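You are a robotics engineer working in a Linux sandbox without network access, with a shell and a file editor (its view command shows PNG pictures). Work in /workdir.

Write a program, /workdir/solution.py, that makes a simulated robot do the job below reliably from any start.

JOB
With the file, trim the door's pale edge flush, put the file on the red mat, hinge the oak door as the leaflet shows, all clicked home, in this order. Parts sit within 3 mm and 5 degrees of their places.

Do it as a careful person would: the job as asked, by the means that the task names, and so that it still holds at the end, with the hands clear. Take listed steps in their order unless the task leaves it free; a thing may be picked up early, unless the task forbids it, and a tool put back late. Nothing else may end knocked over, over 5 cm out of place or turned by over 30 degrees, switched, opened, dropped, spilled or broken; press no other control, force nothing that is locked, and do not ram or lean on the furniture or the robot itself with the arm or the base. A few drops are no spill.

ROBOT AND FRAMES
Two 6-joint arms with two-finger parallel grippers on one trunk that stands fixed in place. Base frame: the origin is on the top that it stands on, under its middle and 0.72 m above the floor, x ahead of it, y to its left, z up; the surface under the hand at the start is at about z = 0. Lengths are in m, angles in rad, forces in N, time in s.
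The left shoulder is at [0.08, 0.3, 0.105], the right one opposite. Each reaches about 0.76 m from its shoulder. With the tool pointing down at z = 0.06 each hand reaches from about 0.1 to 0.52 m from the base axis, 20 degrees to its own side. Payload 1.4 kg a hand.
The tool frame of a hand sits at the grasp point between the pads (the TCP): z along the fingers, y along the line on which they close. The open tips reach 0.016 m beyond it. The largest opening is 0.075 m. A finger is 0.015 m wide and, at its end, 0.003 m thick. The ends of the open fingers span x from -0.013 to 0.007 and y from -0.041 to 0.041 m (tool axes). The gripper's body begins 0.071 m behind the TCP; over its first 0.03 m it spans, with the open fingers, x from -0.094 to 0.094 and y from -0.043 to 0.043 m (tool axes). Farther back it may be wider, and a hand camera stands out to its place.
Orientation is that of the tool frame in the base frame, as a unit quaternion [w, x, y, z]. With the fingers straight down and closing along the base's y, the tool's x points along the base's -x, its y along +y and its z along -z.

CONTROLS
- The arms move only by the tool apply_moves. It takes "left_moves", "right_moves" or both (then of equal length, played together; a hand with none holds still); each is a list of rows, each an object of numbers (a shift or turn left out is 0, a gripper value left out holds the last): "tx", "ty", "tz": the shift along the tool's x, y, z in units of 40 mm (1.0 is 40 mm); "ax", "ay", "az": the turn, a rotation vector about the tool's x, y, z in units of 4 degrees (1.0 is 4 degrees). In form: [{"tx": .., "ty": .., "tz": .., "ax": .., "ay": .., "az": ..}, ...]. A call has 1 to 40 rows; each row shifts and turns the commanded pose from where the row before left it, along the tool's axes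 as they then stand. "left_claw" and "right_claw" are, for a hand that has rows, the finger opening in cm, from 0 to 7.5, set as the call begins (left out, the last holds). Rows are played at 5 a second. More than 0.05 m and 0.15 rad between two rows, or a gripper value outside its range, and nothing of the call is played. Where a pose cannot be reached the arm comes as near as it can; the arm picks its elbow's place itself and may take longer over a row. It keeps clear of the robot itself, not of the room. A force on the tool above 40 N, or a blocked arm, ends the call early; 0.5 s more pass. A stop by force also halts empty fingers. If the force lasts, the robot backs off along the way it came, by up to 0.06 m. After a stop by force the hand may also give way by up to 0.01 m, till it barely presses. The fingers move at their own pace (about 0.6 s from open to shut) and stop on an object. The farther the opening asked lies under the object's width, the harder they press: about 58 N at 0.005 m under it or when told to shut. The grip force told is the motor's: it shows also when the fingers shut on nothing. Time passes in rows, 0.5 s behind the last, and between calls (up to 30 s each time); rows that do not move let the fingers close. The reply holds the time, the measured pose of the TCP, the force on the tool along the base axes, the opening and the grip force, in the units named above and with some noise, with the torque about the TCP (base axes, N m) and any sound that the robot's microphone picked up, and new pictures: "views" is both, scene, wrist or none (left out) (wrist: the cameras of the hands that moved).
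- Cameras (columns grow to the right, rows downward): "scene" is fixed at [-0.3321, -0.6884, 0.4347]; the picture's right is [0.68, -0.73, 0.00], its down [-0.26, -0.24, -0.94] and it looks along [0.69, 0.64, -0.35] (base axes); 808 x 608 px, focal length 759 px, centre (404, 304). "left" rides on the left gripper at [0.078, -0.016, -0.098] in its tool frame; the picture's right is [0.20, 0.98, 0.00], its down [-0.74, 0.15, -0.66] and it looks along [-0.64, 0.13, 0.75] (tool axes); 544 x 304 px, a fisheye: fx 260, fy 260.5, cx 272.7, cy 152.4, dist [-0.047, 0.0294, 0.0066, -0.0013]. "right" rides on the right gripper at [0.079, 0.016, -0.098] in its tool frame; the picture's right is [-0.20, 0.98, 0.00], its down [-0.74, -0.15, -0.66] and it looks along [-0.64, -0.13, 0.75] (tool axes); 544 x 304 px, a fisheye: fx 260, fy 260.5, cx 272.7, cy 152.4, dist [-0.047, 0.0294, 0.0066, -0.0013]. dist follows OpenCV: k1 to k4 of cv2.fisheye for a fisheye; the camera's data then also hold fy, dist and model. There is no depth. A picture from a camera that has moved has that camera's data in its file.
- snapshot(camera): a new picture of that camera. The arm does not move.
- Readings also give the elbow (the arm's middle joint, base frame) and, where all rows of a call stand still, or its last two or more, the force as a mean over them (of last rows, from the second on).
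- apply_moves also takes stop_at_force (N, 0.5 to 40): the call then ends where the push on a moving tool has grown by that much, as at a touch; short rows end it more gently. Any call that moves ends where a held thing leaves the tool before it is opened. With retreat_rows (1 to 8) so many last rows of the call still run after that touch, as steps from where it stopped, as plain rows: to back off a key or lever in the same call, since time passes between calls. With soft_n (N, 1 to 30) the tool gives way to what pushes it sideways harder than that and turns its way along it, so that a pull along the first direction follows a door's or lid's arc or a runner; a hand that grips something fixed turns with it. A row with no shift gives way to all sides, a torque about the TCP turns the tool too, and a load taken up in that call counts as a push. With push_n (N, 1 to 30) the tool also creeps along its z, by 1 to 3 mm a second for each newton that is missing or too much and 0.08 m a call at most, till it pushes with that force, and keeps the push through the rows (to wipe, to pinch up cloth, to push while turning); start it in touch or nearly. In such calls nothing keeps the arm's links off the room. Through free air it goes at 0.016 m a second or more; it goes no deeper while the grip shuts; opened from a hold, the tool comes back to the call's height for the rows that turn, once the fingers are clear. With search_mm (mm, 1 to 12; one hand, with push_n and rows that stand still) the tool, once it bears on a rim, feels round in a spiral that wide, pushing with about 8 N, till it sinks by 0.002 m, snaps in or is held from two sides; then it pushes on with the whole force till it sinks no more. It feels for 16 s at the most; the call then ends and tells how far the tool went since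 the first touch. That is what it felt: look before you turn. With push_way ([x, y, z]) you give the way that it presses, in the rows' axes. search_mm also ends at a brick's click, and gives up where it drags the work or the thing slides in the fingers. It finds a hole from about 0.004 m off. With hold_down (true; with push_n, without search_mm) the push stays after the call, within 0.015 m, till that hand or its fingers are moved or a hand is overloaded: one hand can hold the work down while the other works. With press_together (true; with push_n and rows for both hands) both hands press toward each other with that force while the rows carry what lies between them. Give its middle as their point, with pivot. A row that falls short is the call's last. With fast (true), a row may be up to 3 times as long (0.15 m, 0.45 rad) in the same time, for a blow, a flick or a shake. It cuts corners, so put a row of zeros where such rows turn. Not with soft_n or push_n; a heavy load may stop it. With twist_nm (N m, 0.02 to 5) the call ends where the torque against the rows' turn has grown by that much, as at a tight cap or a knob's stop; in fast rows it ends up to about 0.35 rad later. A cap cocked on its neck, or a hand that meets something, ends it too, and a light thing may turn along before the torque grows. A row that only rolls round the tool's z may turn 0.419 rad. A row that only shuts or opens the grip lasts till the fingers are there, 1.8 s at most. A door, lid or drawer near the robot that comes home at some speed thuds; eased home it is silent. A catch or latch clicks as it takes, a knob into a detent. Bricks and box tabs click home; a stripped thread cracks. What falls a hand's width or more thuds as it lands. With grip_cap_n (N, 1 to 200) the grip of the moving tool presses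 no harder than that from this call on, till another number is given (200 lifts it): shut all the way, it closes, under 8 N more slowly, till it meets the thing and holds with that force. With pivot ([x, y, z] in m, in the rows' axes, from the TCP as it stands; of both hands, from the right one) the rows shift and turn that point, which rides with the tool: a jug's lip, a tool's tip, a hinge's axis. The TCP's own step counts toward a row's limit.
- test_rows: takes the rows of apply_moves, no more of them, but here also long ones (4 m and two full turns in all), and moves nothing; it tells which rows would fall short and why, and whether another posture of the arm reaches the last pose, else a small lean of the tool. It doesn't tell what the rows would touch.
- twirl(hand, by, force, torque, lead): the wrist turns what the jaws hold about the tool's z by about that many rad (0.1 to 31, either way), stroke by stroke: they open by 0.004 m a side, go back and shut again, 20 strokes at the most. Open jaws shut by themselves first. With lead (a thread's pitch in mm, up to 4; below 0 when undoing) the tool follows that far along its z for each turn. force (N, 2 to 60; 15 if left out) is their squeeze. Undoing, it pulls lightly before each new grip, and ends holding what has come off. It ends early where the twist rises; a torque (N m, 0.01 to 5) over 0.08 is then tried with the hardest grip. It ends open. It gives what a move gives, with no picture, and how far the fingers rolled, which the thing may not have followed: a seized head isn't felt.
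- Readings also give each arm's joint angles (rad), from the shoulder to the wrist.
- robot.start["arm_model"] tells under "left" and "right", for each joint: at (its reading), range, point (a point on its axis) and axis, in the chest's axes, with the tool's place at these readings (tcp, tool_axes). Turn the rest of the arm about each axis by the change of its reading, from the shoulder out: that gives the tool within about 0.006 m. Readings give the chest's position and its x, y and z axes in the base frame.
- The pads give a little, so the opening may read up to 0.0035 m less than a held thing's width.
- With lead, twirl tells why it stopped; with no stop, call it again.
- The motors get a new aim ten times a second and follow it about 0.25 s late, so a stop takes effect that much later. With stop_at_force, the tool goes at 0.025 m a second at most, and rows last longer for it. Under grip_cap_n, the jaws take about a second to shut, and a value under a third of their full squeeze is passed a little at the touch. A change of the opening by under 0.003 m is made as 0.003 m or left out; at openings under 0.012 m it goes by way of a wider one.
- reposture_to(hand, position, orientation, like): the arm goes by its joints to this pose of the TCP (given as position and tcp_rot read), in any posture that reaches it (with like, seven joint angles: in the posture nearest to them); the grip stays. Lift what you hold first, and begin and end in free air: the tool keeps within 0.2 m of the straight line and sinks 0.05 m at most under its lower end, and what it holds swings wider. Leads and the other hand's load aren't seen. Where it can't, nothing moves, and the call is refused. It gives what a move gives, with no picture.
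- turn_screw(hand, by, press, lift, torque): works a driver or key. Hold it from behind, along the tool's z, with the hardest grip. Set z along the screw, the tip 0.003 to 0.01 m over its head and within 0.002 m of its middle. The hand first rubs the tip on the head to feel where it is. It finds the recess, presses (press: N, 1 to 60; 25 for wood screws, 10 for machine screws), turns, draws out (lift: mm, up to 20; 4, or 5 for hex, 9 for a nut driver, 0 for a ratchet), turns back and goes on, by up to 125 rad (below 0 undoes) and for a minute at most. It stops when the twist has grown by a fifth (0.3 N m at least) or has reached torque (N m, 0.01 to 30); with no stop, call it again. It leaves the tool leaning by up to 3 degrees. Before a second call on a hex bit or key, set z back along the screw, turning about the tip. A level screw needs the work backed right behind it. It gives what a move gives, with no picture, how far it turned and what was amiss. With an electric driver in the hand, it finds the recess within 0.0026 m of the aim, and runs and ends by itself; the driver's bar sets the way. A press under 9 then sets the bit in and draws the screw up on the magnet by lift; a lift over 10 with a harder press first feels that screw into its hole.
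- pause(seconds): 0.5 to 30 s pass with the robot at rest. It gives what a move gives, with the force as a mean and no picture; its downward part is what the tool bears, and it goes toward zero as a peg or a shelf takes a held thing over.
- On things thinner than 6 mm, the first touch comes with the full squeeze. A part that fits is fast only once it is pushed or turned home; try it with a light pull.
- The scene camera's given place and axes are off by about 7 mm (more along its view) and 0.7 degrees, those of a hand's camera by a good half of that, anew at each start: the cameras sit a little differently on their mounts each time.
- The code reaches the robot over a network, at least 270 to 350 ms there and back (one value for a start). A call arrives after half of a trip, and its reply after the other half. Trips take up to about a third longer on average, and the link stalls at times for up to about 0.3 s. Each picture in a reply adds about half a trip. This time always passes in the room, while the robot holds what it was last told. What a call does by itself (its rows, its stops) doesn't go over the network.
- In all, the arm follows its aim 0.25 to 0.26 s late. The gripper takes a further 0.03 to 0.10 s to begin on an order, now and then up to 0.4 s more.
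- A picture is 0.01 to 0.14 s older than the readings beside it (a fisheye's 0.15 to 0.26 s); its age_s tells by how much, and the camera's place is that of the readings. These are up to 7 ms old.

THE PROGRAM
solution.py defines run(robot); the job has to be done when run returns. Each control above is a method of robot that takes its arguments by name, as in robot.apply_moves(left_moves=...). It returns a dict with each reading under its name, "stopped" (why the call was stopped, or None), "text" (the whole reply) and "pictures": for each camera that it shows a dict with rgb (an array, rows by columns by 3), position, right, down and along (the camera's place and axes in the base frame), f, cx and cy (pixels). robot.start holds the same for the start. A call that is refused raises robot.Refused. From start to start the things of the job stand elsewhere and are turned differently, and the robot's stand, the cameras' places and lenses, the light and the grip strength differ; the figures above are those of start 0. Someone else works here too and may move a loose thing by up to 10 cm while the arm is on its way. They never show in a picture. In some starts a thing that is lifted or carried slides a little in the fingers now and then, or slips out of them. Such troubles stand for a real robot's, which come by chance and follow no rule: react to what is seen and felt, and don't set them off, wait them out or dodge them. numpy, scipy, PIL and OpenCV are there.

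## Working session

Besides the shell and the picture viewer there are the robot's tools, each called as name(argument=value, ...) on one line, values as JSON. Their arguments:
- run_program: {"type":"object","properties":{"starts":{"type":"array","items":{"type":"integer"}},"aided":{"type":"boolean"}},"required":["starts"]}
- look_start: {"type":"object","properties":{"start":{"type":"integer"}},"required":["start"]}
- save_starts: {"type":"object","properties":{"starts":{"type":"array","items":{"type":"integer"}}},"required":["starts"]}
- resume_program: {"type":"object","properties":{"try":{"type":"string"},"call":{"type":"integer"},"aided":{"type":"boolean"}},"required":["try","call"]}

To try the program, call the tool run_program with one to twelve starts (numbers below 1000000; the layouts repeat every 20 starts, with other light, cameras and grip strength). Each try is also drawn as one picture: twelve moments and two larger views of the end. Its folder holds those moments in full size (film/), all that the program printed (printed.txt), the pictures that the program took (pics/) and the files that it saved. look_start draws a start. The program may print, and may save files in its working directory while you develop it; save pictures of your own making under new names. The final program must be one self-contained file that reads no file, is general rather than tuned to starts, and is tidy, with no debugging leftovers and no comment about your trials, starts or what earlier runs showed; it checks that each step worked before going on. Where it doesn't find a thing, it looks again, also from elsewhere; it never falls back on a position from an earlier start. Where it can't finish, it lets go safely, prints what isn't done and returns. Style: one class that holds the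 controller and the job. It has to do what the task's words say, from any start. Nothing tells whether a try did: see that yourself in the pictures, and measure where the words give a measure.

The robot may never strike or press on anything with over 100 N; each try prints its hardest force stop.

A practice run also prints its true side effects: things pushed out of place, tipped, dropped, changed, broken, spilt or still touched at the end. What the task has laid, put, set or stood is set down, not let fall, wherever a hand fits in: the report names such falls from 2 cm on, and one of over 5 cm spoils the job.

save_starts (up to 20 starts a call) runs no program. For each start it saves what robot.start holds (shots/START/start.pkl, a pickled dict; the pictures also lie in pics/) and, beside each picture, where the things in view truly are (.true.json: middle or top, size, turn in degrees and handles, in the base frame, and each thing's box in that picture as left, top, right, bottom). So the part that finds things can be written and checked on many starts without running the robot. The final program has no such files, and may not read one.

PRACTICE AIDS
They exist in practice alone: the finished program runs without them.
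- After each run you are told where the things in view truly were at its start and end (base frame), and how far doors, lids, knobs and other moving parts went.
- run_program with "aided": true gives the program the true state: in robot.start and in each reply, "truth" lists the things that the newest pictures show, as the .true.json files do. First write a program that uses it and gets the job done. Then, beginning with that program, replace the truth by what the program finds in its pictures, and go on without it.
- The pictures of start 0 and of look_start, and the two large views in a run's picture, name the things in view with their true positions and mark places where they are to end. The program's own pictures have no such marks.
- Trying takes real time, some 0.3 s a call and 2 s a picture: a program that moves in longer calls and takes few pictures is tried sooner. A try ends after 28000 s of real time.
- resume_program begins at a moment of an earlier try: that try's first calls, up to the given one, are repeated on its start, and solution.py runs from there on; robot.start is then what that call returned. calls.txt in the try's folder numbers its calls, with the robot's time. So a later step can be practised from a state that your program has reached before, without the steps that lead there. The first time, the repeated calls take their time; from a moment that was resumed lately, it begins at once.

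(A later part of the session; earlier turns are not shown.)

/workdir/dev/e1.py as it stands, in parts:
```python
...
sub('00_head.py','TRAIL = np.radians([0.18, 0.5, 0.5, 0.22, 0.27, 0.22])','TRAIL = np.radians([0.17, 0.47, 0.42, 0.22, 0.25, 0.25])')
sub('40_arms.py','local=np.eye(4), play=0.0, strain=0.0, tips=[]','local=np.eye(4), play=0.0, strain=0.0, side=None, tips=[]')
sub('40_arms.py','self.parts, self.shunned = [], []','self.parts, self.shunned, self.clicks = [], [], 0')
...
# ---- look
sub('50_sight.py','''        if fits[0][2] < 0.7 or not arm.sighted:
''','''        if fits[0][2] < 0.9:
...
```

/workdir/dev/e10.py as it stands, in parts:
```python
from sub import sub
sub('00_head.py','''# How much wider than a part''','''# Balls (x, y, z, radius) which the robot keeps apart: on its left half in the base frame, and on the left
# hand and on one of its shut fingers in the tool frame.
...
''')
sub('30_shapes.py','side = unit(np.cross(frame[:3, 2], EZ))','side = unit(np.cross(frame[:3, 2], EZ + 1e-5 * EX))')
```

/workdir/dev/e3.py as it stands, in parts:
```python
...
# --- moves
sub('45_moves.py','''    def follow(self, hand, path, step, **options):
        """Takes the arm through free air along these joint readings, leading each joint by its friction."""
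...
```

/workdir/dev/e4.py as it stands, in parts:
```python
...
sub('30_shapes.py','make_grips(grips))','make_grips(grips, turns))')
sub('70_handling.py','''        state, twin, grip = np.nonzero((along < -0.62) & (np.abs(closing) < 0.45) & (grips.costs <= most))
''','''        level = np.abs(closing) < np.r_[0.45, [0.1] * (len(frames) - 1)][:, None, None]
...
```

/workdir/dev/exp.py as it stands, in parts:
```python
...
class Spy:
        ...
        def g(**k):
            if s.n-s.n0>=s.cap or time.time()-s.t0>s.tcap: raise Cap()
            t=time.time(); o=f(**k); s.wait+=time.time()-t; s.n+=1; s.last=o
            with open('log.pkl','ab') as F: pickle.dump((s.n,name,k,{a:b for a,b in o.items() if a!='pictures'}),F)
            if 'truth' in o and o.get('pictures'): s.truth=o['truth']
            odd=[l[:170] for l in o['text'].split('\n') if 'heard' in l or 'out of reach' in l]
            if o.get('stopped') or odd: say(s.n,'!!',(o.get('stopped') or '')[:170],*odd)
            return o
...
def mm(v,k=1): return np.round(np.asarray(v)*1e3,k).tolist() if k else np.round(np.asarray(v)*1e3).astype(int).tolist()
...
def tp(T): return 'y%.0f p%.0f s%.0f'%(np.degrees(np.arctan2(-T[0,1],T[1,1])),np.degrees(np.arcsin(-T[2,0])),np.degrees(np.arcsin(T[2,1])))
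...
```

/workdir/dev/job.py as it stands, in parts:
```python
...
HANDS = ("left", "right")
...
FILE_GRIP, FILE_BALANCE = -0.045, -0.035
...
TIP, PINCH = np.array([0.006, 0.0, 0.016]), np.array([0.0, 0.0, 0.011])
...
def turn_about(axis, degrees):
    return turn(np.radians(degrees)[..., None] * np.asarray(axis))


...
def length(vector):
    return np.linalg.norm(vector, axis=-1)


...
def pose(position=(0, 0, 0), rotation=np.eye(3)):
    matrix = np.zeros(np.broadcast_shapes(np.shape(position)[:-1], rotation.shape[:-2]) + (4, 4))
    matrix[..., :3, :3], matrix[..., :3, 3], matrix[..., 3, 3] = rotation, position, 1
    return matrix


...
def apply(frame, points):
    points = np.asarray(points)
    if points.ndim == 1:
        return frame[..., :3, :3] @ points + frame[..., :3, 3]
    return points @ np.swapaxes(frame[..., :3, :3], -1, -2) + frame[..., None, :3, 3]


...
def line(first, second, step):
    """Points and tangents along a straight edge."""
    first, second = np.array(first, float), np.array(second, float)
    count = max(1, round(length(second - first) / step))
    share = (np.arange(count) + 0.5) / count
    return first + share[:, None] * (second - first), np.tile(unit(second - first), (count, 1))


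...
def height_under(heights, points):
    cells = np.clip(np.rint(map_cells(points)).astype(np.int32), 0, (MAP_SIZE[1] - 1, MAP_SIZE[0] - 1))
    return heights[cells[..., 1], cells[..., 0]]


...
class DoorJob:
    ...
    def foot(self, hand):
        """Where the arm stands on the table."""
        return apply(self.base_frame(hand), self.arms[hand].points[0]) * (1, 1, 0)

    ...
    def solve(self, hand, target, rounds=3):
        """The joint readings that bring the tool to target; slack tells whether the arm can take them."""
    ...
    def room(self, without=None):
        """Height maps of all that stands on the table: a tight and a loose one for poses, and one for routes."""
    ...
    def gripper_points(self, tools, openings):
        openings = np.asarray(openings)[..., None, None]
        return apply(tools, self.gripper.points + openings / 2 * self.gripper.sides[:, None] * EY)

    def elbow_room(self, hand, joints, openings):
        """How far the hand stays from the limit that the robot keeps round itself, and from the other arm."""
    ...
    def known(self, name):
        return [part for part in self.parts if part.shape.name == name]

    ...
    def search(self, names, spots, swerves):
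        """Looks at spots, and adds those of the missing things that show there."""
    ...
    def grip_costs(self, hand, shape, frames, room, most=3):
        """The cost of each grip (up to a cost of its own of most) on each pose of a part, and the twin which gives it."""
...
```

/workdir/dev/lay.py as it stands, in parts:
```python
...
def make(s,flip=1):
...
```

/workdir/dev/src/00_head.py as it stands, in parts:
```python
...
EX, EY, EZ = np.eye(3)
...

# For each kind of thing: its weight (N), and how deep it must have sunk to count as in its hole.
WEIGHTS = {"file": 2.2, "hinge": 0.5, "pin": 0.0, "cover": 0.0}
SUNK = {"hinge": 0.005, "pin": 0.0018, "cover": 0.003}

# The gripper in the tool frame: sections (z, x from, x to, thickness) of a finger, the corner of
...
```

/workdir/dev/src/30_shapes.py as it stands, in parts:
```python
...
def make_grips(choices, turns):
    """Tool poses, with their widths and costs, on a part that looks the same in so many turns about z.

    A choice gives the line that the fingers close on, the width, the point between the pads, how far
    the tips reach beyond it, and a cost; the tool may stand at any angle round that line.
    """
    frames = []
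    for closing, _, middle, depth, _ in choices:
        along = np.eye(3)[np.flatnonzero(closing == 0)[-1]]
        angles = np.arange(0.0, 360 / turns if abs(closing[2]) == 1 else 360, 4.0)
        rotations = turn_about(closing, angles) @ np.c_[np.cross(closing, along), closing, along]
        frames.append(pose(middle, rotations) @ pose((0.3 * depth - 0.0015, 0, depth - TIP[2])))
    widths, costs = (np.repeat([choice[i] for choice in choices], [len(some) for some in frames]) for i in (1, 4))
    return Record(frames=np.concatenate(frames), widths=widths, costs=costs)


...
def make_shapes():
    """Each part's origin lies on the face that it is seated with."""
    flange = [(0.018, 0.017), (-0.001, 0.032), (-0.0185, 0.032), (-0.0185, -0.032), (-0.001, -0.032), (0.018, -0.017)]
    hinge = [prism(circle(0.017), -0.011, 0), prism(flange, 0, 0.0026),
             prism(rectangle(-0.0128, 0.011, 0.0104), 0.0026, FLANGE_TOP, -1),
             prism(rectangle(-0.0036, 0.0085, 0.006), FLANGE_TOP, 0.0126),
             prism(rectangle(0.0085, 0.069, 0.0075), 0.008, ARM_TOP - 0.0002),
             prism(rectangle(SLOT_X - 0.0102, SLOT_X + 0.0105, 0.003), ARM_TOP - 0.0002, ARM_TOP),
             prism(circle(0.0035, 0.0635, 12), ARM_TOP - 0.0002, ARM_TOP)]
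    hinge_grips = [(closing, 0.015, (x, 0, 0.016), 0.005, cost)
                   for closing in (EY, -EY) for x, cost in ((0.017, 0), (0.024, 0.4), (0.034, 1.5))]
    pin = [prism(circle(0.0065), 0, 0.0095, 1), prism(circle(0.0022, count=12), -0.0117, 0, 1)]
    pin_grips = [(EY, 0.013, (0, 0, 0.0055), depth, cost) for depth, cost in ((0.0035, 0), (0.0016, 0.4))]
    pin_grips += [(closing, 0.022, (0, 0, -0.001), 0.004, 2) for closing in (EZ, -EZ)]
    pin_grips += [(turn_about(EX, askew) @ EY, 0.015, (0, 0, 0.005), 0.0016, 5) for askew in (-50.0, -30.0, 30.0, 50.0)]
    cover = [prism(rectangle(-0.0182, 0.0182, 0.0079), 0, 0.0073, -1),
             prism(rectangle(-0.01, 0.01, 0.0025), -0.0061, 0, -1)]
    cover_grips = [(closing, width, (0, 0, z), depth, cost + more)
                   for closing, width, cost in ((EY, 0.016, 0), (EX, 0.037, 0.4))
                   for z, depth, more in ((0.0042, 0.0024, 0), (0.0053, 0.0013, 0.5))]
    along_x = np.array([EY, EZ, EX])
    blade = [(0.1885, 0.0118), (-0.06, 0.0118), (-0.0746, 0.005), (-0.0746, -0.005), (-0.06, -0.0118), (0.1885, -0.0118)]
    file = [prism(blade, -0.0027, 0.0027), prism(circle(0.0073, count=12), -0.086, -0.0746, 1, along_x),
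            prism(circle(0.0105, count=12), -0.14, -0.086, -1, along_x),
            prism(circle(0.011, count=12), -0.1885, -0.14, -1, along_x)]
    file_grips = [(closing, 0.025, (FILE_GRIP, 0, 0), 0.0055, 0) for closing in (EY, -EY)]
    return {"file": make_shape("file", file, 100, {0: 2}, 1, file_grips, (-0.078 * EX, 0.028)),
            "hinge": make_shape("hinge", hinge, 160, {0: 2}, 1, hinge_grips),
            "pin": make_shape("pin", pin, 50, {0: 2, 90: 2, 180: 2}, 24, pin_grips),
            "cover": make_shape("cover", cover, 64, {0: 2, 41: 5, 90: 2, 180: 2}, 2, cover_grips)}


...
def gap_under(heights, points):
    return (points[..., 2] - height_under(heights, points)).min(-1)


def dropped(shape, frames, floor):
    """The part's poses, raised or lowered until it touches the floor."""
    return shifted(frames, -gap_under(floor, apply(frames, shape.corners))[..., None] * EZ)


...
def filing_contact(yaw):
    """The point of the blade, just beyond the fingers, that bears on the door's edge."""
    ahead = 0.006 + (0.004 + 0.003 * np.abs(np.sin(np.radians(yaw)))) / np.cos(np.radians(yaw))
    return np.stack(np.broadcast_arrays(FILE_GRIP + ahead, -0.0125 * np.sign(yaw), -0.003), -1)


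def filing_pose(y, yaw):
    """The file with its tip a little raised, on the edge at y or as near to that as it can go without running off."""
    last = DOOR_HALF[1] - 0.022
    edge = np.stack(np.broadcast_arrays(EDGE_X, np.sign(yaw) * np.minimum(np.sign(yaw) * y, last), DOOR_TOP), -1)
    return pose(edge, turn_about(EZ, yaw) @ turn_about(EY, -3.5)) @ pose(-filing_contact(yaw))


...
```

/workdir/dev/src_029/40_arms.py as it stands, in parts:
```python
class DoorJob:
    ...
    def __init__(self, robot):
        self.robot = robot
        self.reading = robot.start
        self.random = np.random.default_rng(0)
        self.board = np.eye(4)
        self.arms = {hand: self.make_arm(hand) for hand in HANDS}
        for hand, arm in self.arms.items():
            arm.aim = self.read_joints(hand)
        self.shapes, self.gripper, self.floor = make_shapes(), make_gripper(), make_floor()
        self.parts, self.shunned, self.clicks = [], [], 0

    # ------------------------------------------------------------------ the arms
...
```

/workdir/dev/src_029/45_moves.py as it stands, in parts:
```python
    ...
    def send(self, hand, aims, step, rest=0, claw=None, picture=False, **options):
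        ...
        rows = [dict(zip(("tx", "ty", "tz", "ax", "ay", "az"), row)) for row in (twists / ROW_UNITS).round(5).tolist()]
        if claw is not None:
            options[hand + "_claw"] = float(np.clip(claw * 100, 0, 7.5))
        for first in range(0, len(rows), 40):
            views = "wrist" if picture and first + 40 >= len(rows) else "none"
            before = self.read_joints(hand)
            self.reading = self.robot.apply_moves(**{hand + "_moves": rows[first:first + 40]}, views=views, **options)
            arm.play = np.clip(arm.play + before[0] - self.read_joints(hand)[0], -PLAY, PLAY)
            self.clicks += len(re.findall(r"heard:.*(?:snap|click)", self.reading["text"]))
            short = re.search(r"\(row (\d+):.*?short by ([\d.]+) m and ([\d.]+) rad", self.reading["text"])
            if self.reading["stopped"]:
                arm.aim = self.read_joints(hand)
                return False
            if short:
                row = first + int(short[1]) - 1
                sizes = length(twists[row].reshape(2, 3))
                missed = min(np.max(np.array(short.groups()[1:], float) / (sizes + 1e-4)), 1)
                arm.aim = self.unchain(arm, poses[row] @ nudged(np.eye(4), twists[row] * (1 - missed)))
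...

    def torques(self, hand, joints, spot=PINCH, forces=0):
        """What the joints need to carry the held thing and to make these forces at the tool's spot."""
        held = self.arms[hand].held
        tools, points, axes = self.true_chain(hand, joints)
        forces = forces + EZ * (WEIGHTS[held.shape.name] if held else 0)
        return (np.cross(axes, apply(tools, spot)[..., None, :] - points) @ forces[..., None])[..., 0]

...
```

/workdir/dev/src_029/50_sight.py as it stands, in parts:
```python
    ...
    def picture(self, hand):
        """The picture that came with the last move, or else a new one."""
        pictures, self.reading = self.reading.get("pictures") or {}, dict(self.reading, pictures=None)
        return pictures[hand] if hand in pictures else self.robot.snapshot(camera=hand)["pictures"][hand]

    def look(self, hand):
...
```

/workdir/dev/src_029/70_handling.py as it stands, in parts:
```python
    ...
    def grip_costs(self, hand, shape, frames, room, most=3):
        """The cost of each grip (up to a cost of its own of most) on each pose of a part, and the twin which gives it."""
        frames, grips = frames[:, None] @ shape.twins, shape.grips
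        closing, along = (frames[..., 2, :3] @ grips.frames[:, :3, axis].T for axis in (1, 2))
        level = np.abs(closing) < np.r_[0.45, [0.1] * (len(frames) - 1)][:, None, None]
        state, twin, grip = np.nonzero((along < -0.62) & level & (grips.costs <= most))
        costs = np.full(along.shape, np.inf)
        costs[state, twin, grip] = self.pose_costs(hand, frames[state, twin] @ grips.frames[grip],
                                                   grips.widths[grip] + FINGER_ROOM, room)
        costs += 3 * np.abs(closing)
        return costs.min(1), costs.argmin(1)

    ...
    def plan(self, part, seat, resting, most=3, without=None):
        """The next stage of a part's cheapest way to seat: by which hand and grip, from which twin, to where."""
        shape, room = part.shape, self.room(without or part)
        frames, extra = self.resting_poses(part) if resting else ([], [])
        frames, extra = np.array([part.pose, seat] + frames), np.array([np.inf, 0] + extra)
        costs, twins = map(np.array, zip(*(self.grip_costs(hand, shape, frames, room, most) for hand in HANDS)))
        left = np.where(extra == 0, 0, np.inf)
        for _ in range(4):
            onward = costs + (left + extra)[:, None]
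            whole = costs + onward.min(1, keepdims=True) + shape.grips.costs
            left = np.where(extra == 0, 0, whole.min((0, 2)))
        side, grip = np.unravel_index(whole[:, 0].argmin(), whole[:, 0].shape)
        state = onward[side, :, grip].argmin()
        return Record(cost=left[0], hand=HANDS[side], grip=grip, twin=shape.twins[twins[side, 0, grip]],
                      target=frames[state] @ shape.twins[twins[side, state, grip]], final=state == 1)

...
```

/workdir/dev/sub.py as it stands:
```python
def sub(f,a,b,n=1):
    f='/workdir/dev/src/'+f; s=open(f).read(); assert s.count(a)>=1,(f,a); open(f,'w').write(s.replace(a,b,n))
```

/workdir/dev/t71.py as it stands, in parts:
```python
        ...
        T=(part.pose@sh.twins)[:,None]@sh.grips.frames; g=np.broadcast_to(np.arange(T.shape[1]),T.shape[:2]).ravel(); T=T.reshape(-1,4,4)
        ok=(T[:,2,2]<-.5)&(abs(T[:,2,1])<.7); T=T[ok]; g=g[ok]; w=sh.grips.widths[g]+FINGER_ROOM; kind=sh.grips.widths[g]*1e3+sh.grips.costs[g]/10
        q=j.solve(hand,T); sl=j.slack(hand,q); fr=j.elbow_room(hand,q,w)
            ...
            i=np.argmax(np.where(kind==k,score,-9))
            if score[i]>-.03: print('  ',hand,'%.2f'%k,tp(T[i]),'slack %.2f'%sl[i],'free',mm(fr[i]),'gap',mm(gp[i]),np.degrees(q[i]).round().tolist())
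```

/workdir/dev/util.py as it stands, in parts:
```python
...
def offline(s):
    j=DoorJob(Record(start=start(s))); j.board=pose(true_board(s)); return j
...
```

```bash
cd /workdir/dev; cat > e11.py <<'EOF'
from sub import sub
sub('00_head.py','''# For each kind of thing: its weight (N), and how deep it must have sunk to count as in its hole.
WEIGHTS = {"file": 2.2, "hinge": 0.5, "pin": 0.0, "cover": 0.0}
SUNK = {"hinge": 0.005, "pin": 0.0018, "cover": 0.003}
''','''# For each kind of thing: its weight (N), how deep it must have sunk to count as in its hole, and the
# pushes that bring it home (N). A cover sits beyond the door's edge, where a harder push would tip the door.
WEIGHTS = {"file": 2.2, "hinge": 0.5, "pin": 0.0, "cover": 0.0}
SUNK = {"hinge": 0.005, "pin": 0.0018, "cover": 0.003}
PUSHES = {"pin": (18, 22, 26), "cover": (15, 18, 20.5)}

# Grips that cost this much or more serve only to carry a part to a better place.
ROUGH = 2
''')
sub('30_shapes.py','''    pin_grips += [(closing, 0.022, (0, 0, -0.001), 0.004, 2) for closing in (EZ, -EZ)]
    pin_grips += [(turn_about(EX, askew) @ EY, 0.015, (0, 0, 0.005), 0.0016, 5) for askew in (-50.0, -30.0, 30.0, 50.0)]
''','''    pin_grips += [(closing, 0.022, (0, 0, -0.001), 0.004, ROUGH) for closing in (EZ, -EZ)]
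    pin_grips += [(turn_about(EX, askew) @ EY, 0.015, (0, 0, 0.005), 0.0016, 3.5 + abs(askew) / 25)
                  for askew in (-50.0, -32.0, -16.0, 16.0, 32.0, 50.0)]
''')
sub('30_shapes.py','''                   for closing, width, cost in ((EY, 0.016, 0), (EX, 0.037, 0.4))
                   for z, depth, more in ((0.0042, 0.0024, 0), (0.0053, 0.0013, 0.5))]
''','''                   for closing, width, cost in ((EY, 0.016, 0), (EX, 0.037, ROUGH))
                   for z, depth, more in ((0.0042, 0.0024, 0), (0.0053, 0.0013, 0.5))]
    cover_grips += [(EX, 0.037, (0, y, 0.0045), 0.002, 3.5) for y in (-0.004, 0.004)]
    cover_grips += [(closing, 0.0135, (0, 0, 0.0006), 0.003, 3.5) for closing in (EZ, -EZ)]
''')
sub('30_shapes.py','''    return pose(edge, turn_about(EZ, yaw) @ turn_about(EY, -3.5)) @ pose(-filing_contact(yaw))''',
'''    tilt = np.minimum(3.5, 5 * np.cos(np.radians(yaw)))
    return pose(edge, turn_about(EZ, yaw) @ turn_about(EY, -tilt)) @ pose(-filing_contact(yaw))''')
sub('40_arms.py','''        self.parts, self.shunned, self.clicks = [], [], 0
''','''        self.parts, self.shunned, self.clicked = [], [], False
''')
sub('45_moves.py','''            self.clicks += len(re.findall(r"heard:.*(?:snap|click)", self.reading["text"]))
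''','''            self.listen(self.reading)
''')
sub('45_moves.py','''    def torques(self''','''    def listen(self, reply):
        self.clicked |= bool(re.search(r"heard:.*(snap|click)", reply["text"]))

    def torques(self''')
sub('50_sight.py','''        return pictures[hand] if hand in pictures else self.robot.snapshot(camera=hand)["pictures"][hand]
''','''        if hand not in pictures:
            reply = self.robot.snapshot(camera=hand)
            self.listen(reply)
            pictures = reply["pictures"]
        return pictures[hand]
''')
sub('70_handling.py','''        level = np.abs(closing) < np.r_[0.45, [0.1] * (len(frames) - 1)][:, None, None]''','''        level = np.abs(closing) < np.r_[0.55, [0.1] * (len(frames) - 1)][:, None, None]''')
sub('70_handling.py','''        left = np.where(extra == 0, 0, np.inf)
''','''        costs[:, 1, shape.grips.costs >= ROUGH] = np.inf
        left = np.where(extra == 0, 0, np.inf)
''')
EOF
python e11.py; sh build.sh; (OMP_NUM_THREADS=1 timeout 550 python lay.py 1 1 4 10 14 > /tmp/a.txt 2>&1 &  OMP_NUM_THREADS=1 timeout 550 python lay.py 1 16 17 5 19 > /tmp/b.txt 2>&1; wait); cat /tmp/a.txt /tmp/b.txt; cat t31.py
```

```text
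== 1
   pin [-186, 249, 12] t0 h-127 cinf l g13/0.0 y-127 p-0 s0 -> [-45, 385, 27] t180 h-165 y15 p-0 s-0
== 4
   pin [-188, 440, 12] t0 h-90 c0.6 l g13/0.0 y90 p16 s0 -> [18, -61, 53] t0 h-45 y-45 p16 s0
   pin [-110, 479, 7] t91 h177 c5.4 l g13/0.0 y87 p9 s-0 -> [-90, -90, 57] t90 h-105 y-60 p10 s-0 | c3.0 r g13/0.4 y-60 p-46 s-0 -> [18, 61, 53] t0 h45 y45 p44 s0
   pin [-234, 223, 7] t91 h-90 c12.2 l g15/4.1 y17 p-18 s14 -> [-45, 385, 24] t90 h-105 y-44 p-24 s0 | c2.9 l g13/0.4 y120 p-46 s-0 -> [18, 109, 53] t0 h-30 y-30 p44 s0
== 10
   hinge [-52, 449, 15] t16 h-69 c2.7 l g15/0.0 y-69 p-3 s-16 -> [28, 85, 50] t0 h0 y-0 p0 s0
   pin [-112, 346, 18] t0 h138 c0.5 l g13/0.0 y48 p8 s0 -> [18, -109, 53] t0 h-60 y-60 p8 s0
   pin [-185, -64, 12] t0 h33 c0.8 l g13/0.0 y3 p12 s0 -> [18, 61, 53] t0 h15 y15 p12 s0
   pin [-192, 217, 7] t90 h174 c12.2 l g15/4.8 y-38 p4 s0 -> [-45, 385, 24] t90 h15 y28 p4 s0 | c2.9 l g13/0.4 y60 p42 s0 -> [18, 109, 53] t0 h90 y90 p-48 s0
   cover [-191, 311, 22] t29 h174 c2.9 l g16/0.0 y-6 p14 s-29 -> [67, -85, 72] t0 h0 y-0 p16 s0
   cover [-189, 250, 10] t31 h-0 c5.5 l g16/0.0 y0 p-13 s0 -> [-125, 285, 24] t0 h150 y150 p-44 s0 | c0.6 l g16/0.0 y-30 p8 s0 -> [67, 85, 72] t0 h0 y-0 p8 s0
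== 14
   pin [-95, 439, 12] t0 h45 c2.7 l g13/0.4 y90 p28 s0 -> [18, -61, 53] t0 h-60 y-60 p28 s0
   pin [-209, 182, 10] t180 h150 c11.3 l g13/0.4 y-75 p4 s-0 -> [-125, 285, 27] t180 h150 y-30 p4 s-0 | c8.6 l g13/0.4 y-135 p-44 s0 -> [-90, -90, 57] t90 h-120 y-75 p46 s-0 | c2.9 r g13/0.4 y-75 p-46 s-0 -> [18, 61, 53] t0 h45 y45 p44 s0
   pin [39, 442, 6] t90 h-72 c3.9 l g13/0.4 y-72 p42 s0 -> [18, 109, 53] t0 h75 y75 p-48 s0
   cover [-192, 255, 9] t90 h-94 c8.3 l g37/2.0 y-4 p42 s0 -> [-90, 0, 56] t0 h-75 y-165 p-48 s0 | c0.6 r g16/0.0 y105 p12 s0 -> [67, -85, 72] t0 h0 y-0 p12 s0
== 16
   pin [-40, 433, 17] t0 h105 c1.0 l g13/0.4 y30 p20 s0 -> [18, -109, 53] t0 h-60 y-60 p20 s0
   pin [-182, 377, 12] t0 h-59 c2.4 l g13/0.4 y1 p4 s0 -> [18, 109, 53] t0 h-30 y-30 p4 s0
   cover [6, 448, 9] t90 h-178 c11.6 l g37/2.0 y92 p2 s0 -> [-90, 90, 58] t90 h0 y-90 p2 s0 | c7.1 r g37/2.0 y90 p46 s0 -> [-90, -90, 56] t0 h-120 y150 p-44 s0 | c0.6 r g16/0.0 y60 p16 s0 -> [67, -85, 72] t0 h0 y-0 p16 s0
   cover [-192, 303, 9] t90 h-87 cinf l g16/0.0 y62 p-0 s90 -> [-192, 303, 9] t90 h-87 y62 p-0 s90
== 17
   pin [-223, 209, 7] t90 h17 c5.6 r g13/0.0 y17 p10 s-0 -> [-90, 90, 57] t90 h15 y60 p10 s-0 | c3.0 l g13/0.4 y60 p-46 s-0 -> [18, 109, 53] t0 h-45 y-45 p44 s0
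   cover [-186, 308, 6] t41 h-90 cinf l g16/0.0 y-90 p-0 s41 -> [-186, 308, 6] t41 h-90 y-90 p-0 s41
   cover [-52, 446, 6] t41 h16 c8.5 l g37/3.5 y106 p13 s-0 -> [-45, 385, 24] t0 h180 y90 p-28 s0 | c0.7 l g16/0.0 y-0 p20 s0 -> [67, 85, 72] t0 h0 y-0 p20 s0
== 5
   hinge [-194, 380, 15] t15 h-44 c1.5 l g15/0.0 y-45 p4 s14 -> [28, 85, 50] t0 h0 y-0 p8 s0
   pin [-79, 443, 12] t0 h70 c0.7 l g13/0.0 y85 p12 s0 -> [18, -109, 53] t0 h-60 y-60 p12 s0
   pin [-223, 155, 6] t90 h171 c10.1 l g22/2.0 y-99 p0 s0 -> [-125, 285, 24] t90 h45 y45 p0 s0 | c2.9 l g13/0.4 y135 p-46 s-0 -> [18, 109, 53] t0 h-15 y-15 p44 s0
== 19
   pin [-78, 439, 12] t0 h-46 c2.7 l g13/0.4 y89 p28 s0 -> [18, -61, 53] t0 h-60 y-60 p28 s0
   pin [-186, 347, 12] t0 h21 c2.9 l g13/0.4 y6 p-16 s0 -> [18, 61, 53] t0 h-150 y-150 p-16 s0
   pin [-46, 489, 7] t90 h-80 c5.5 l g13/0.0 y100 p2 s0 -> [50, 385, 24] t90 h-45 y-0 p2 s0 | c3.0 l g13/0.4 y-0 p42 s0 -> [18, 109, 53] t0 h75 y75 p-48 s0
   cover [-197, 193, 6] t41 h-111 c5.6 l g37/2.0 y-21 p29 s0 -> [-55, 200, 24] t0 h75 y-15 p-12 s0 | c0.6 r g16/0.0 y75 p16 s0 -> [67, -85, 72] t0 h0 y-0 p16 s0
from tv import *
import time
j=Exp(Record(start=start(6),Refused=Exception),resume='/workdir/runs/023_start26/ck_trim.pkl')
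f=j.shapes['file']
bounds = np.linspace(0.014 - DOOR_HALF[1], DOOR_HALF[1] - 0.014, 7)
st = [(first - 0.006, last + 0.006) for first, last in zip(bounds, bounds[1:])]
rest=laid_file(f,(0,MAT_Y,0),30.,j.floor); b0=j.board.copy()
for bx,by in ((.319,.08),(.369,.13)):
    j.board=pose((bx,by,0)); j.parts=[]; j.arms['right'].errors[:2]=0
    p=Record(shape=f,pose=rest,sharp=True,seated=False,in_hand=None); j.parts=[p]; room=j.room(p)
    for g in range(36,42):
        G=f.grips.frames[g]; out=[]
        for e in st:
            c,F=j.stroke_costs(inverse(G),e,room); out.append('%d(%.1f)'%(heading(F[c.argmin(),0]),c.min()))
        T=(rest@G)[None]
        print(bx,by,g,tp(rest@G),j.pose_costs('right',T,.05,room),j.elbow_room('right',j.solve('right',T),.05)*1e3,out)
print(j.arms["left"].errors[:3])
```

```bash
cd /workdir/dev; cat > e12.py <<'EOF'
from sub import sub
sub('70_handling.py','''        level = np.abs(closing) < np.r_[0.55, [0.1] * (len(frames) - 1)][:, None, None]''','''        level = np.abs(closing) < np.where((np.arange(len(frames)) == 0)[:, None, None] | (grips.costs > 3), 0.55, 0.1)''')
EOF
python e12.py; sh build.sh; sed -i "s/for s,name,at in (.*/for s,name,at in ((1,'pin',(-186,249)),(16,'cover',(-192,303)),(17,'cover',(-186,308))):/; s/kind=sh.grips.widths\[g\]\*1e3+sh.grips.costs\[g\]\/10/kind=sh.grips.widths[g]*1e3+sh.grips.costs[g]\/100/; s/'%.2f'%k/'%.3f'%k/" t71.py; OMP_NUM_THREADS=1 python t71.py | grep -v right
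```

```text
1 pin [-186, 249, 12] t0 h-127 base [133.0, 229.0, 10.6] up [0. 0. 1.] limits [[-148.0, 173.0], [-88.0, 118.0], [2.0, 175.0], [-88.0, 88.0], [2.0, 178.0], [-118.0, 118.0]]
   left 13.000 y23 p-8 s0 slack 0.45 free 8.8 gap -2.1 [18.0, -23.0, 146.0, 62.0, 84.0, 40.0]
   left 13.004 y23 p-8 s0 slack 0.44 free 9.5 gap -0.3 [17.0, -23.0, 146.0, 63.0, 85.0, 40.0]
   left 15.041 y8 p17 s16 slack 0.37 free 9.1 gap 5.0 [61.0, -24.0, 145.0, 67.0, 112.0, 68.0]
   left 15.048 y-22 p2 s32 slack 0.35 free 14.4 gap 7.2 [67.0, -4.0, 138.0, 68.0, 113.0, 49.0]
16 cover [-192, 303, 9] t90 h-87 base [176.7, 333.2, 8.8] up [-1.   -0.05 -0.  ]  
   left 13.535 y-87 p16 s0 slack 0.20 free 13.4 gap -4.1 [-19.0, -30.0, 149.0, 66.0, 75.0, -106.0]
   left 37.020 y3 p-18 s-0 slack 0.45 free -7.9 gap -2.6 [-10.0, 1.0, 134.0, 62.0, 92.0, -7.0]
   left 37.025 y3 p-18 s-0 slack 0.44 free -8.1 gap -1.7 [-10.0, 1.0, 134.0, 63.0, 92.0, -7.0]
   left 37.035 y3 p-22 s-0 slack 0.39 free 1.4 gap 0.3 [-10.0, 5.0, 131.0, 65.0, 93.0, -6.0]
17 cover [-186, 308, 6] t41 h-90 base [183.0, 238.0, 6.7] up [-0.66 -0.    0.75]  
   left 37.020 y0 p-11 s0 slack 0.51 free 34.1 gap -3.6 [17.0, -4.0, 135.0, 59.0, 86.0, 17.0]
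   left 37.025 y0 p-11 s0 slack 0.50 free 34.8 gap -1.8 [17.0, -4.0, 135.0, 59.0, 86.0, 17.0]
   left 37.035 y0 p-15 s0 slack 0.49 free 38.5 gap -3.1 [17.0, 0.0, 134.0, 60.0, 85.0, 16.0]
```

```bash
cd /workdir/dev; cat > t72.py <<'EOF'
from lay import *
for s,name,at in ((17,'cover',(-186,308)),(16,'cover',(-192,303))):
    j=make(s); part=min(j.known(name),key=lambda p:length(p.pose[:2,3]*1e3-at)); sh=part.shape; room=j.room(part)
    C=apply(part.pose,sh.corners); print(s,mm(C.min(0)),mm(C.max(0)))
    T=(part.pose@sh.twins)[:,None]@sh.grips.frames; g=np.broadcast_to(np.arange(T.shape[1]),T.shape[:2]).ravel(); T=T.reshape(-1,4,4)
    ok=(T[:,2,2]<-.8)&(abs(T[:,2,1])<.2)&(sh.grips.costs[g]==2.5)&(T[:,0,0]<0); T=T[ok]; g=g[ok]; w=sh.grips.widths[g]+FINGER_ROOM
    q=j.solve('left',T); fr=j.elbow_room('left',q,w)
    P=j.gripper_points(T,w)-np.outer(j.gripper.margins,EZ); G=P[...,2]-height_under(room[0],P)
    for i in np.argsort(T[:,2,0]):
        k=G[i].argmin(); print('  ',tp(T[i]),'free',mm(fr[i]),'gap',mm(G[i,k]),'pt',mm(j.gripper.points[k],0),mm(P[i,k],0))
EOF
OMP_NUM_THREADS=1 python t72.py; ls /workdir/shots/17/pics /workdir/runs | head -20; ls /workdir/runs | tail -40 | tr '\n' ' '
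```

```text
17 [-196.4, 289.8, 0.0] [-179.6, 326.2, 16.9]
   y0 p33 s0 free -17.2 gap -260.2 pt [91, 29, -85] [-319, 337, 40]
   y0 p29 s0 free -21.1 gap -251.2 pt [91, 29, -85] [-316, 337, 49]
   y0 p25 s0 free -20.8 gap -242.5 pt [91, 29, -85] [-313, 337, 58]
   y0 p21 s0 free -16.5 gap -234.0 pt [91, 29, -85] [-309, 337, 66]
   y0 p17 s0 free -10.1 gap -225.8 pt [91, 29, -85] [-304, 337, 74]
   y0 p13 s0 free -3.0 gap -217.9 pt [91, 29, -85] [-299, 337, 82]
   y0 p9 s0 free 4.5 gap -210.9 pt [78, 32, -82] [-280, 340, 89]
   y0 p5 s0 free 12.2 gap -204.8 pt [78, 32, -82] [-274, 340, 95]
   y0 p1 s0 free 16.7 gap -199.1 pt [78, 32, -82] [-268, 340, 101]
   y0 p-3 s0 free 22.1 gap -193.8 pt [78, 32, -82] [-261, 340, 106]
   y0 p-7 s0 free 28.1 gap -185.1 pt [91, 29, -85] [-266, 337, 115]
   y0 p-11 s0 free 34.8 gap -1.8 pt [-11, -5, 6] [-175, 280, 16]
   y0 p-15 s0 free 40.5 gap -2.7 pt [-11, 0, 6] [-175, 285, 15]
   y0 p-19 s0 free 44.8 gap -3.7 pt [-11, -5, 6] [-175, 280, 14]
   y0 p-23 s0 free 49.7 gap -4.7 pt [-11, -5, 6] [-174, 280, 13]
   y0 p-27 s0 free 55.1 gap -5.8 pt [-11, -5, 6] [-174, 280, 12]
   y0 p-31 s0 free 60.8 gap -11.0 pt [-54, 0, -43] [-112, 331, 28]
   y0 p-35 s0 free 66.9 gap -16.4 pt [-54, 0, -43] [-111, 331, 23]
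16 [-199.8, 284.7, 0.9] [-185.1, 321.4, 16.7]
   y3 p34 s-0 free -34.6 gap -267.8 pt [94, 0, -82] [-328, 297, 32]
   y3 p30 s-0 free -41.3 gap -258.7 pt [94, 0, -82] [-325, 297, 41]
   y3 p26 s-0 free -50.7 gap -249.8 pt [94, 0, -82] [-323, 297, 50]
   y3 p22 s-0 free -59.1 gap -241.2 pt [94, 0, -82] [-319, 297, 59]
   y3 p18 s-0 free -64.3 gap -233.5 pt [78, 0, -76] [-298, 298, 66]
   y3 p14 s-0 free -62.5 gap -226.6 pt [78, 0, -76] [-293, 298, 73]
   y3 p10 s-0 free -55.3 gap -220.1 pt [78, 0, -76] [-288, 299, 80]
   y3 p6 s-0 free -46.3 gap -213.9 pt [78, 0, -76] [-283, 299, 86]
   y3 p2 s-0 free -36.8 gap -208.1 pt [78, 0, -76] [-277, 299, 92]
   y3 p-2 s-0 free -33.8 gap -202.7 pt [78, 0, -76] [-271, 299, 97]
   y3 p-6 s-0 free -29.2 gap -197.8 pt [78, 0, -76] [-264, 300, 102]
   y3 p-10 s-0 free -23.0 gap -187.3 pt [78, -32, -82] [-254, 269, 113]
   y3 p-14 s-0 free -15.8 gap -180.0 pt [94, 0, -82] [-263, 300, 120]
   y3 p-18 s-0 free -8.1 gap -1.7 pt [-15, 0, 1] [-176, 281, 16]
   y3 p-22 s-0 free -0.0 gap -3.1 pt [-15, 0, 1] [-176, 281, 15]
   y3 p-26 s-0 free 8.2 gap -4.5 pt [-15, 0, 1] [-175, 281, 13]
   y3 p-30 s-0 free 16.6 gap -7.3 pt [-69, 0, -57] [-102, 330, 32]
   y3 p-34 s-0 free 25.0 gap -14.1 pt [-69, 0, -57] [-100, 331, 25]
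/workdir/runs:
002_start0
004_start1
004_start26
004_start6
005_start26
006_start26
007_start26
007_start46
008_start26
008_start46
009_start26
009_start46
010_start26
010_start46
010_start66
011_start26
011_start46
011_start66
012_start26
022_start114 022_start116 022_start117 022_start119 023_start24 023_start26 024_start26 025_start26 026_start26 026_start46 027_start26 027_start27 028_start26 028_start28 028_start29 028_start30 029_start120 029_start125 029_start126 029_start128 029_start132 029_start133 029_start134 029_start136 029_start139 029_start148 029_start149 029_start150 030_start120 030_start121 030_start122 030_start123 030_start124 030_start125 030_start126 030_start127 030_start128 030_start129 030_start130 030_start131 
```

```bash
cd /workdir/dev; cat > e13.py <<'EOF'
from sub import sub
sub('30_shapes.py','''    the tips reach beyond it, and a cost; the tool may stand at any angle round that line.
    """
    frames = []
    for closing, _, middle, depth, _ in choices:''','''    the tips reach beyond it and stand back from it, and a cost; the tool may be at any angle round that line.
    """
    frames = []
    for closing, _, middle, (depth, back), _ in choices:''')
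sub('30_shapes.py','pose((0.3 * depth - 0.0015, 0, depth - TIP[2]))','pose((0.3 * depth - 0.0015 + back, 0, depth - TIP[2]))')
sub('30_shapes.py','(x, 0, 0.016), 0.005, cost)','(x, 0, 0.016), (0.005, 0), cost)')
sub('30_shapes.py','''    pin_grips = [(EY, 0.013, (0, 0, 0.0055), depth, cost) for depth, cost in ((0.0035, 0), (0.0016, 0.4))]
    pin_grips += [(closing, 0.022, (0, 0, -0.001), 0.004, ROUGH) for closing in (EZ, -EZ)]
    pin_grips += [(turn_about(EX, askew) @ EY, 0.015, (0, 0, 0.005), 0.0016, 3.5 + abs(askew) / 25)
''','''    pin_grips = [(EY, 0.013, (0, 0, 0.0055), reach, cost)
                 for reach, cost in (((0.0035, 0), 0), ((0.0016, 0), 0.4), ((0.0012, 0.002), 3.2))]
    pin_grips += [(closing, 0.022, (0, 0, -0.001), (0.004, 0), ROUGH) for closing in (EZ, -EZ)]
    pin_grips += [(turn_about(EX, askew) @ EY, 0.015, (0, 0, 0.005), (0.0016, 0), 3.5 + abs(askew) / 25)
''')
sub('30_shapes.py','''(0, 0, z), depth, cost + more)''','''(0, 0, z), (depth, 0), cost + more)''')
sub('30_shapes.py','''    cover_grips += [(EX, 0.037, (0, y, 0.0045), 0.002, 3.5) for y in (-0.004, 0.004)]
    cover_grips += [(closing, 0.0135, (0, 0, 0.0006), 0.003, 3.5) for closing in (EZ, -EZ)]
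''','''    cover_grips += [(EX, 0.037, (0, y, 0.0045), (0.0015, 0.0035), 3.5) for y in (-0.004, 0, 0.004)]
    cover_grips += [(closing, 0.0135, (0, 0, 0.0006), (0.002, 0), 3.5) for closing in (EZ, -EZ)]
''')
sub('30_shapes.py','(FILE_GRIP, 0, 0), 0.0055, 0)','(FILE_GRIP, 0, 0), (0.0055, 0), 0)')
EOF
python e13.py; sh build.sh; OMP_NUM_THREADS=1 python t71.py | grep -v right
cat > t73.py <<'EOF'
from lay import *
import sys
R=np.random.default_rng(int(sys.argv[1])); J={s:offline(s) for s in (0,2,4,7,8,10,12)}; out=[]
while len(out)<int(sys.argv[2]):
    s=R.choice([0,0,0,0,2,2,4,4,4,4,7,8,8,8,8,8,10,12,12,12]); j=J[s]
    name,k=[('pin',0),('pin',0),('pin',1),('pin',1),('pin',1),('pin',2),('cover',1),('cover',2)][R.integers(8)]; sh=j.shapes[name]
    c=np.array([-.181-abs(R.normal())*.03,R.uniform(.13,.42),0])
    if length(c-j.foot('left'))<.088: continue
    Rm=turn_about(EZ,R.uniform(0,360))@sh.rests[k]; F=pose(c-Rm@sh.middle,Rm); F=dropped(sh,F,np.zeros_like(j.floor))
    if gap_under(j.floor,apply(F,sh.outline))<-.0005: continue
    p=Record(shape=sh,pose=F,sharp=True,seated=False,trusted=False,in_hand=None); j.parts=[p]; room=j.room(p)
    best=[min((j.grip_costs(h,sh,F[None],room,most)[0][0]+sh.grips.costs).min() for h in HANDS) for most in (3,9)]
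    out.append((name,k,*best,length(c-j.foot('left')),c[0],s,F))
pickle.dump(out,open(f'rnd{sys.argv[1]}.pkl','wb'))
for key in sorted({o[:2] for o in out}):
    B=np.array([o[2:4] for o in out if o[:2]==key]); print(key,len(B),'no plain %.2f  none %.2f'%tuple(np.isinf(B).mean(0)))
print([(o[0][0],o[1],int(o[4]*1e3),int(-175-o[5]*1e3)) for o in out if np.isinf(o[3])])
EOF
OMP_NUM_THREADS=1 timeout 500 python t73.py 0 300
```

```text
1 pin [-186, 249, 12] t0 h-127 base [133.0, 229.0, 10.6] up [0. 0. 1.] limits [[-148.0, 173.0], [-88.0, 118.0], [2.0, 175.0], [-88.0, 88.0], [2.0, 178.0], [-118.0, 118.0]]
   left 13.000 y23 p-8 s0 slack 0.45 free 8.8 gap -2.1 [18.0, -23.0, 146.0, 62.0, 84.0, 40.0]
   left 13.004 y23 p-8 s0 slack 0.44 free 9.5 gap -0.3 [17.0, -23.0, 146.0, 63.0, 85.0, 40.0]
   left 13.032 y23 p-8 s0 slack 0.43 free 8.3 gap 0.3 [18.0, -23.0, 146.0, 63.0, 84.0, 41.0]
   left 15.041 y8 p17 s16 slack 0.37 free 9.1 gap 5.0 [61.0, -24.0, 145.0, 67.0, 112.0, 68.0]
   left 15.048 y-22 p2 s32 slack 0.35 free 14.4 gap 7.2 [67.0, -4.0, 138.0, 68.0, 113.0, 49.0]
16 cover [-192, 303, 9] t90 h-87 base [176.7, 333.2, 8.8] up [-1.   -0.05 -0.  ]  
   left 13.535 y-87 p16 s0 slack 0.20 free 13.6 gap -3.0 [-19.0, -30.0, 148.0, 66.0, 75.0, -106.0]
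   left 37.020 y3 p-18 s-0 slack 0.45 free -7.9 gap -2.6 [-10.0, 1.0, 134.0, 62.0, 92.0, -7.0]
   left 37.025 y3 p-18 s-0 slack 0.44 free -8.1 gap -1.7 [-10.0, 1.0, 134.0, 63.0, 92.0, -7.0]
   left 37.035 y3 p-26 s-0 slack 0.35 free 7.7 gap 3.8 [-9.0, 9.0, 130.0, 68.0, 93.0, -6.0]
17 cover [-186, 308, 6] t41 h-90 base [183.0, 238.0, 6.7] up [-0.66 -0.    0.75]  
   left 37.020 y0 p-11 s0 slack 0.51 free 34.1 gap -3.6 [17.0, -4.0, 135.0, 59.0, 86.0, 17.0]
   left 37.025 y0 p-11 s0 slack 0.50 free 34.8 gap -1.8 [17.0, -4.0, 135.0, 59.0, 86.0, 17.0]
   left 37.035 y0 p-15 s0 slack 0.47 free 39.1 gap 0.9 [17.0, -0.0, 133.0, 61.0, 85.0, 16.0]
('cover', 1) 33 no plain 0.33  none 0.27
('cover', 2) 39 no plain 0.54  none 0.28
('pin', 0) 80 no plain 0.03  none 0.00
('pin', 1) 112 no plain 0.24  none 0.09
('pin', 2) 36 no plain 0.22  none 0.22
[('p', 2, 121, 12), ('c', 2, 93, 49), ('p', 1, 101, 60), ('p', 1, 89, 7), ('c', 2, 112, 23), ('p', 2, 96, 24), ('c', 1, 93, 53), ('p', 1, 123, 12), ('p', 2, 124, 15), ('c', 2, 139, 13), ('c', 1, 111, 24), ('p', 1, 146, 8), ('c', 1, 89, 44), ('c', 1, 101, 60), ('p', 1, 127, 7), ('c', 2, 107, 32), ('c', 2, 113, 25), ('c', 1, 145, 20), ('p', 1, 108, 13), ('p', 1, 118, 18), ('p', 1, 124, 14), ('p', 2, 89, 47), ('c', 1, 109, 25), ('p', 2, 89, 45), ('p', 1, 123, 11), ('c', 2, 106, 29), ('c', 2, 107, 26), ('p', 1, 126, 10), ('c', 1, 96, 34), ('c', 2, 109, 25), ('p', 2, 130, 12), ('c', 1, 111, 31), ('c', 2, 92, 54), ('p', 2, 119, 14), ('p', 2, 102, 16), ('c', 1, 94, 39), ('c', 2, 92, 47), ('c', 2, 106, 31)]
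```

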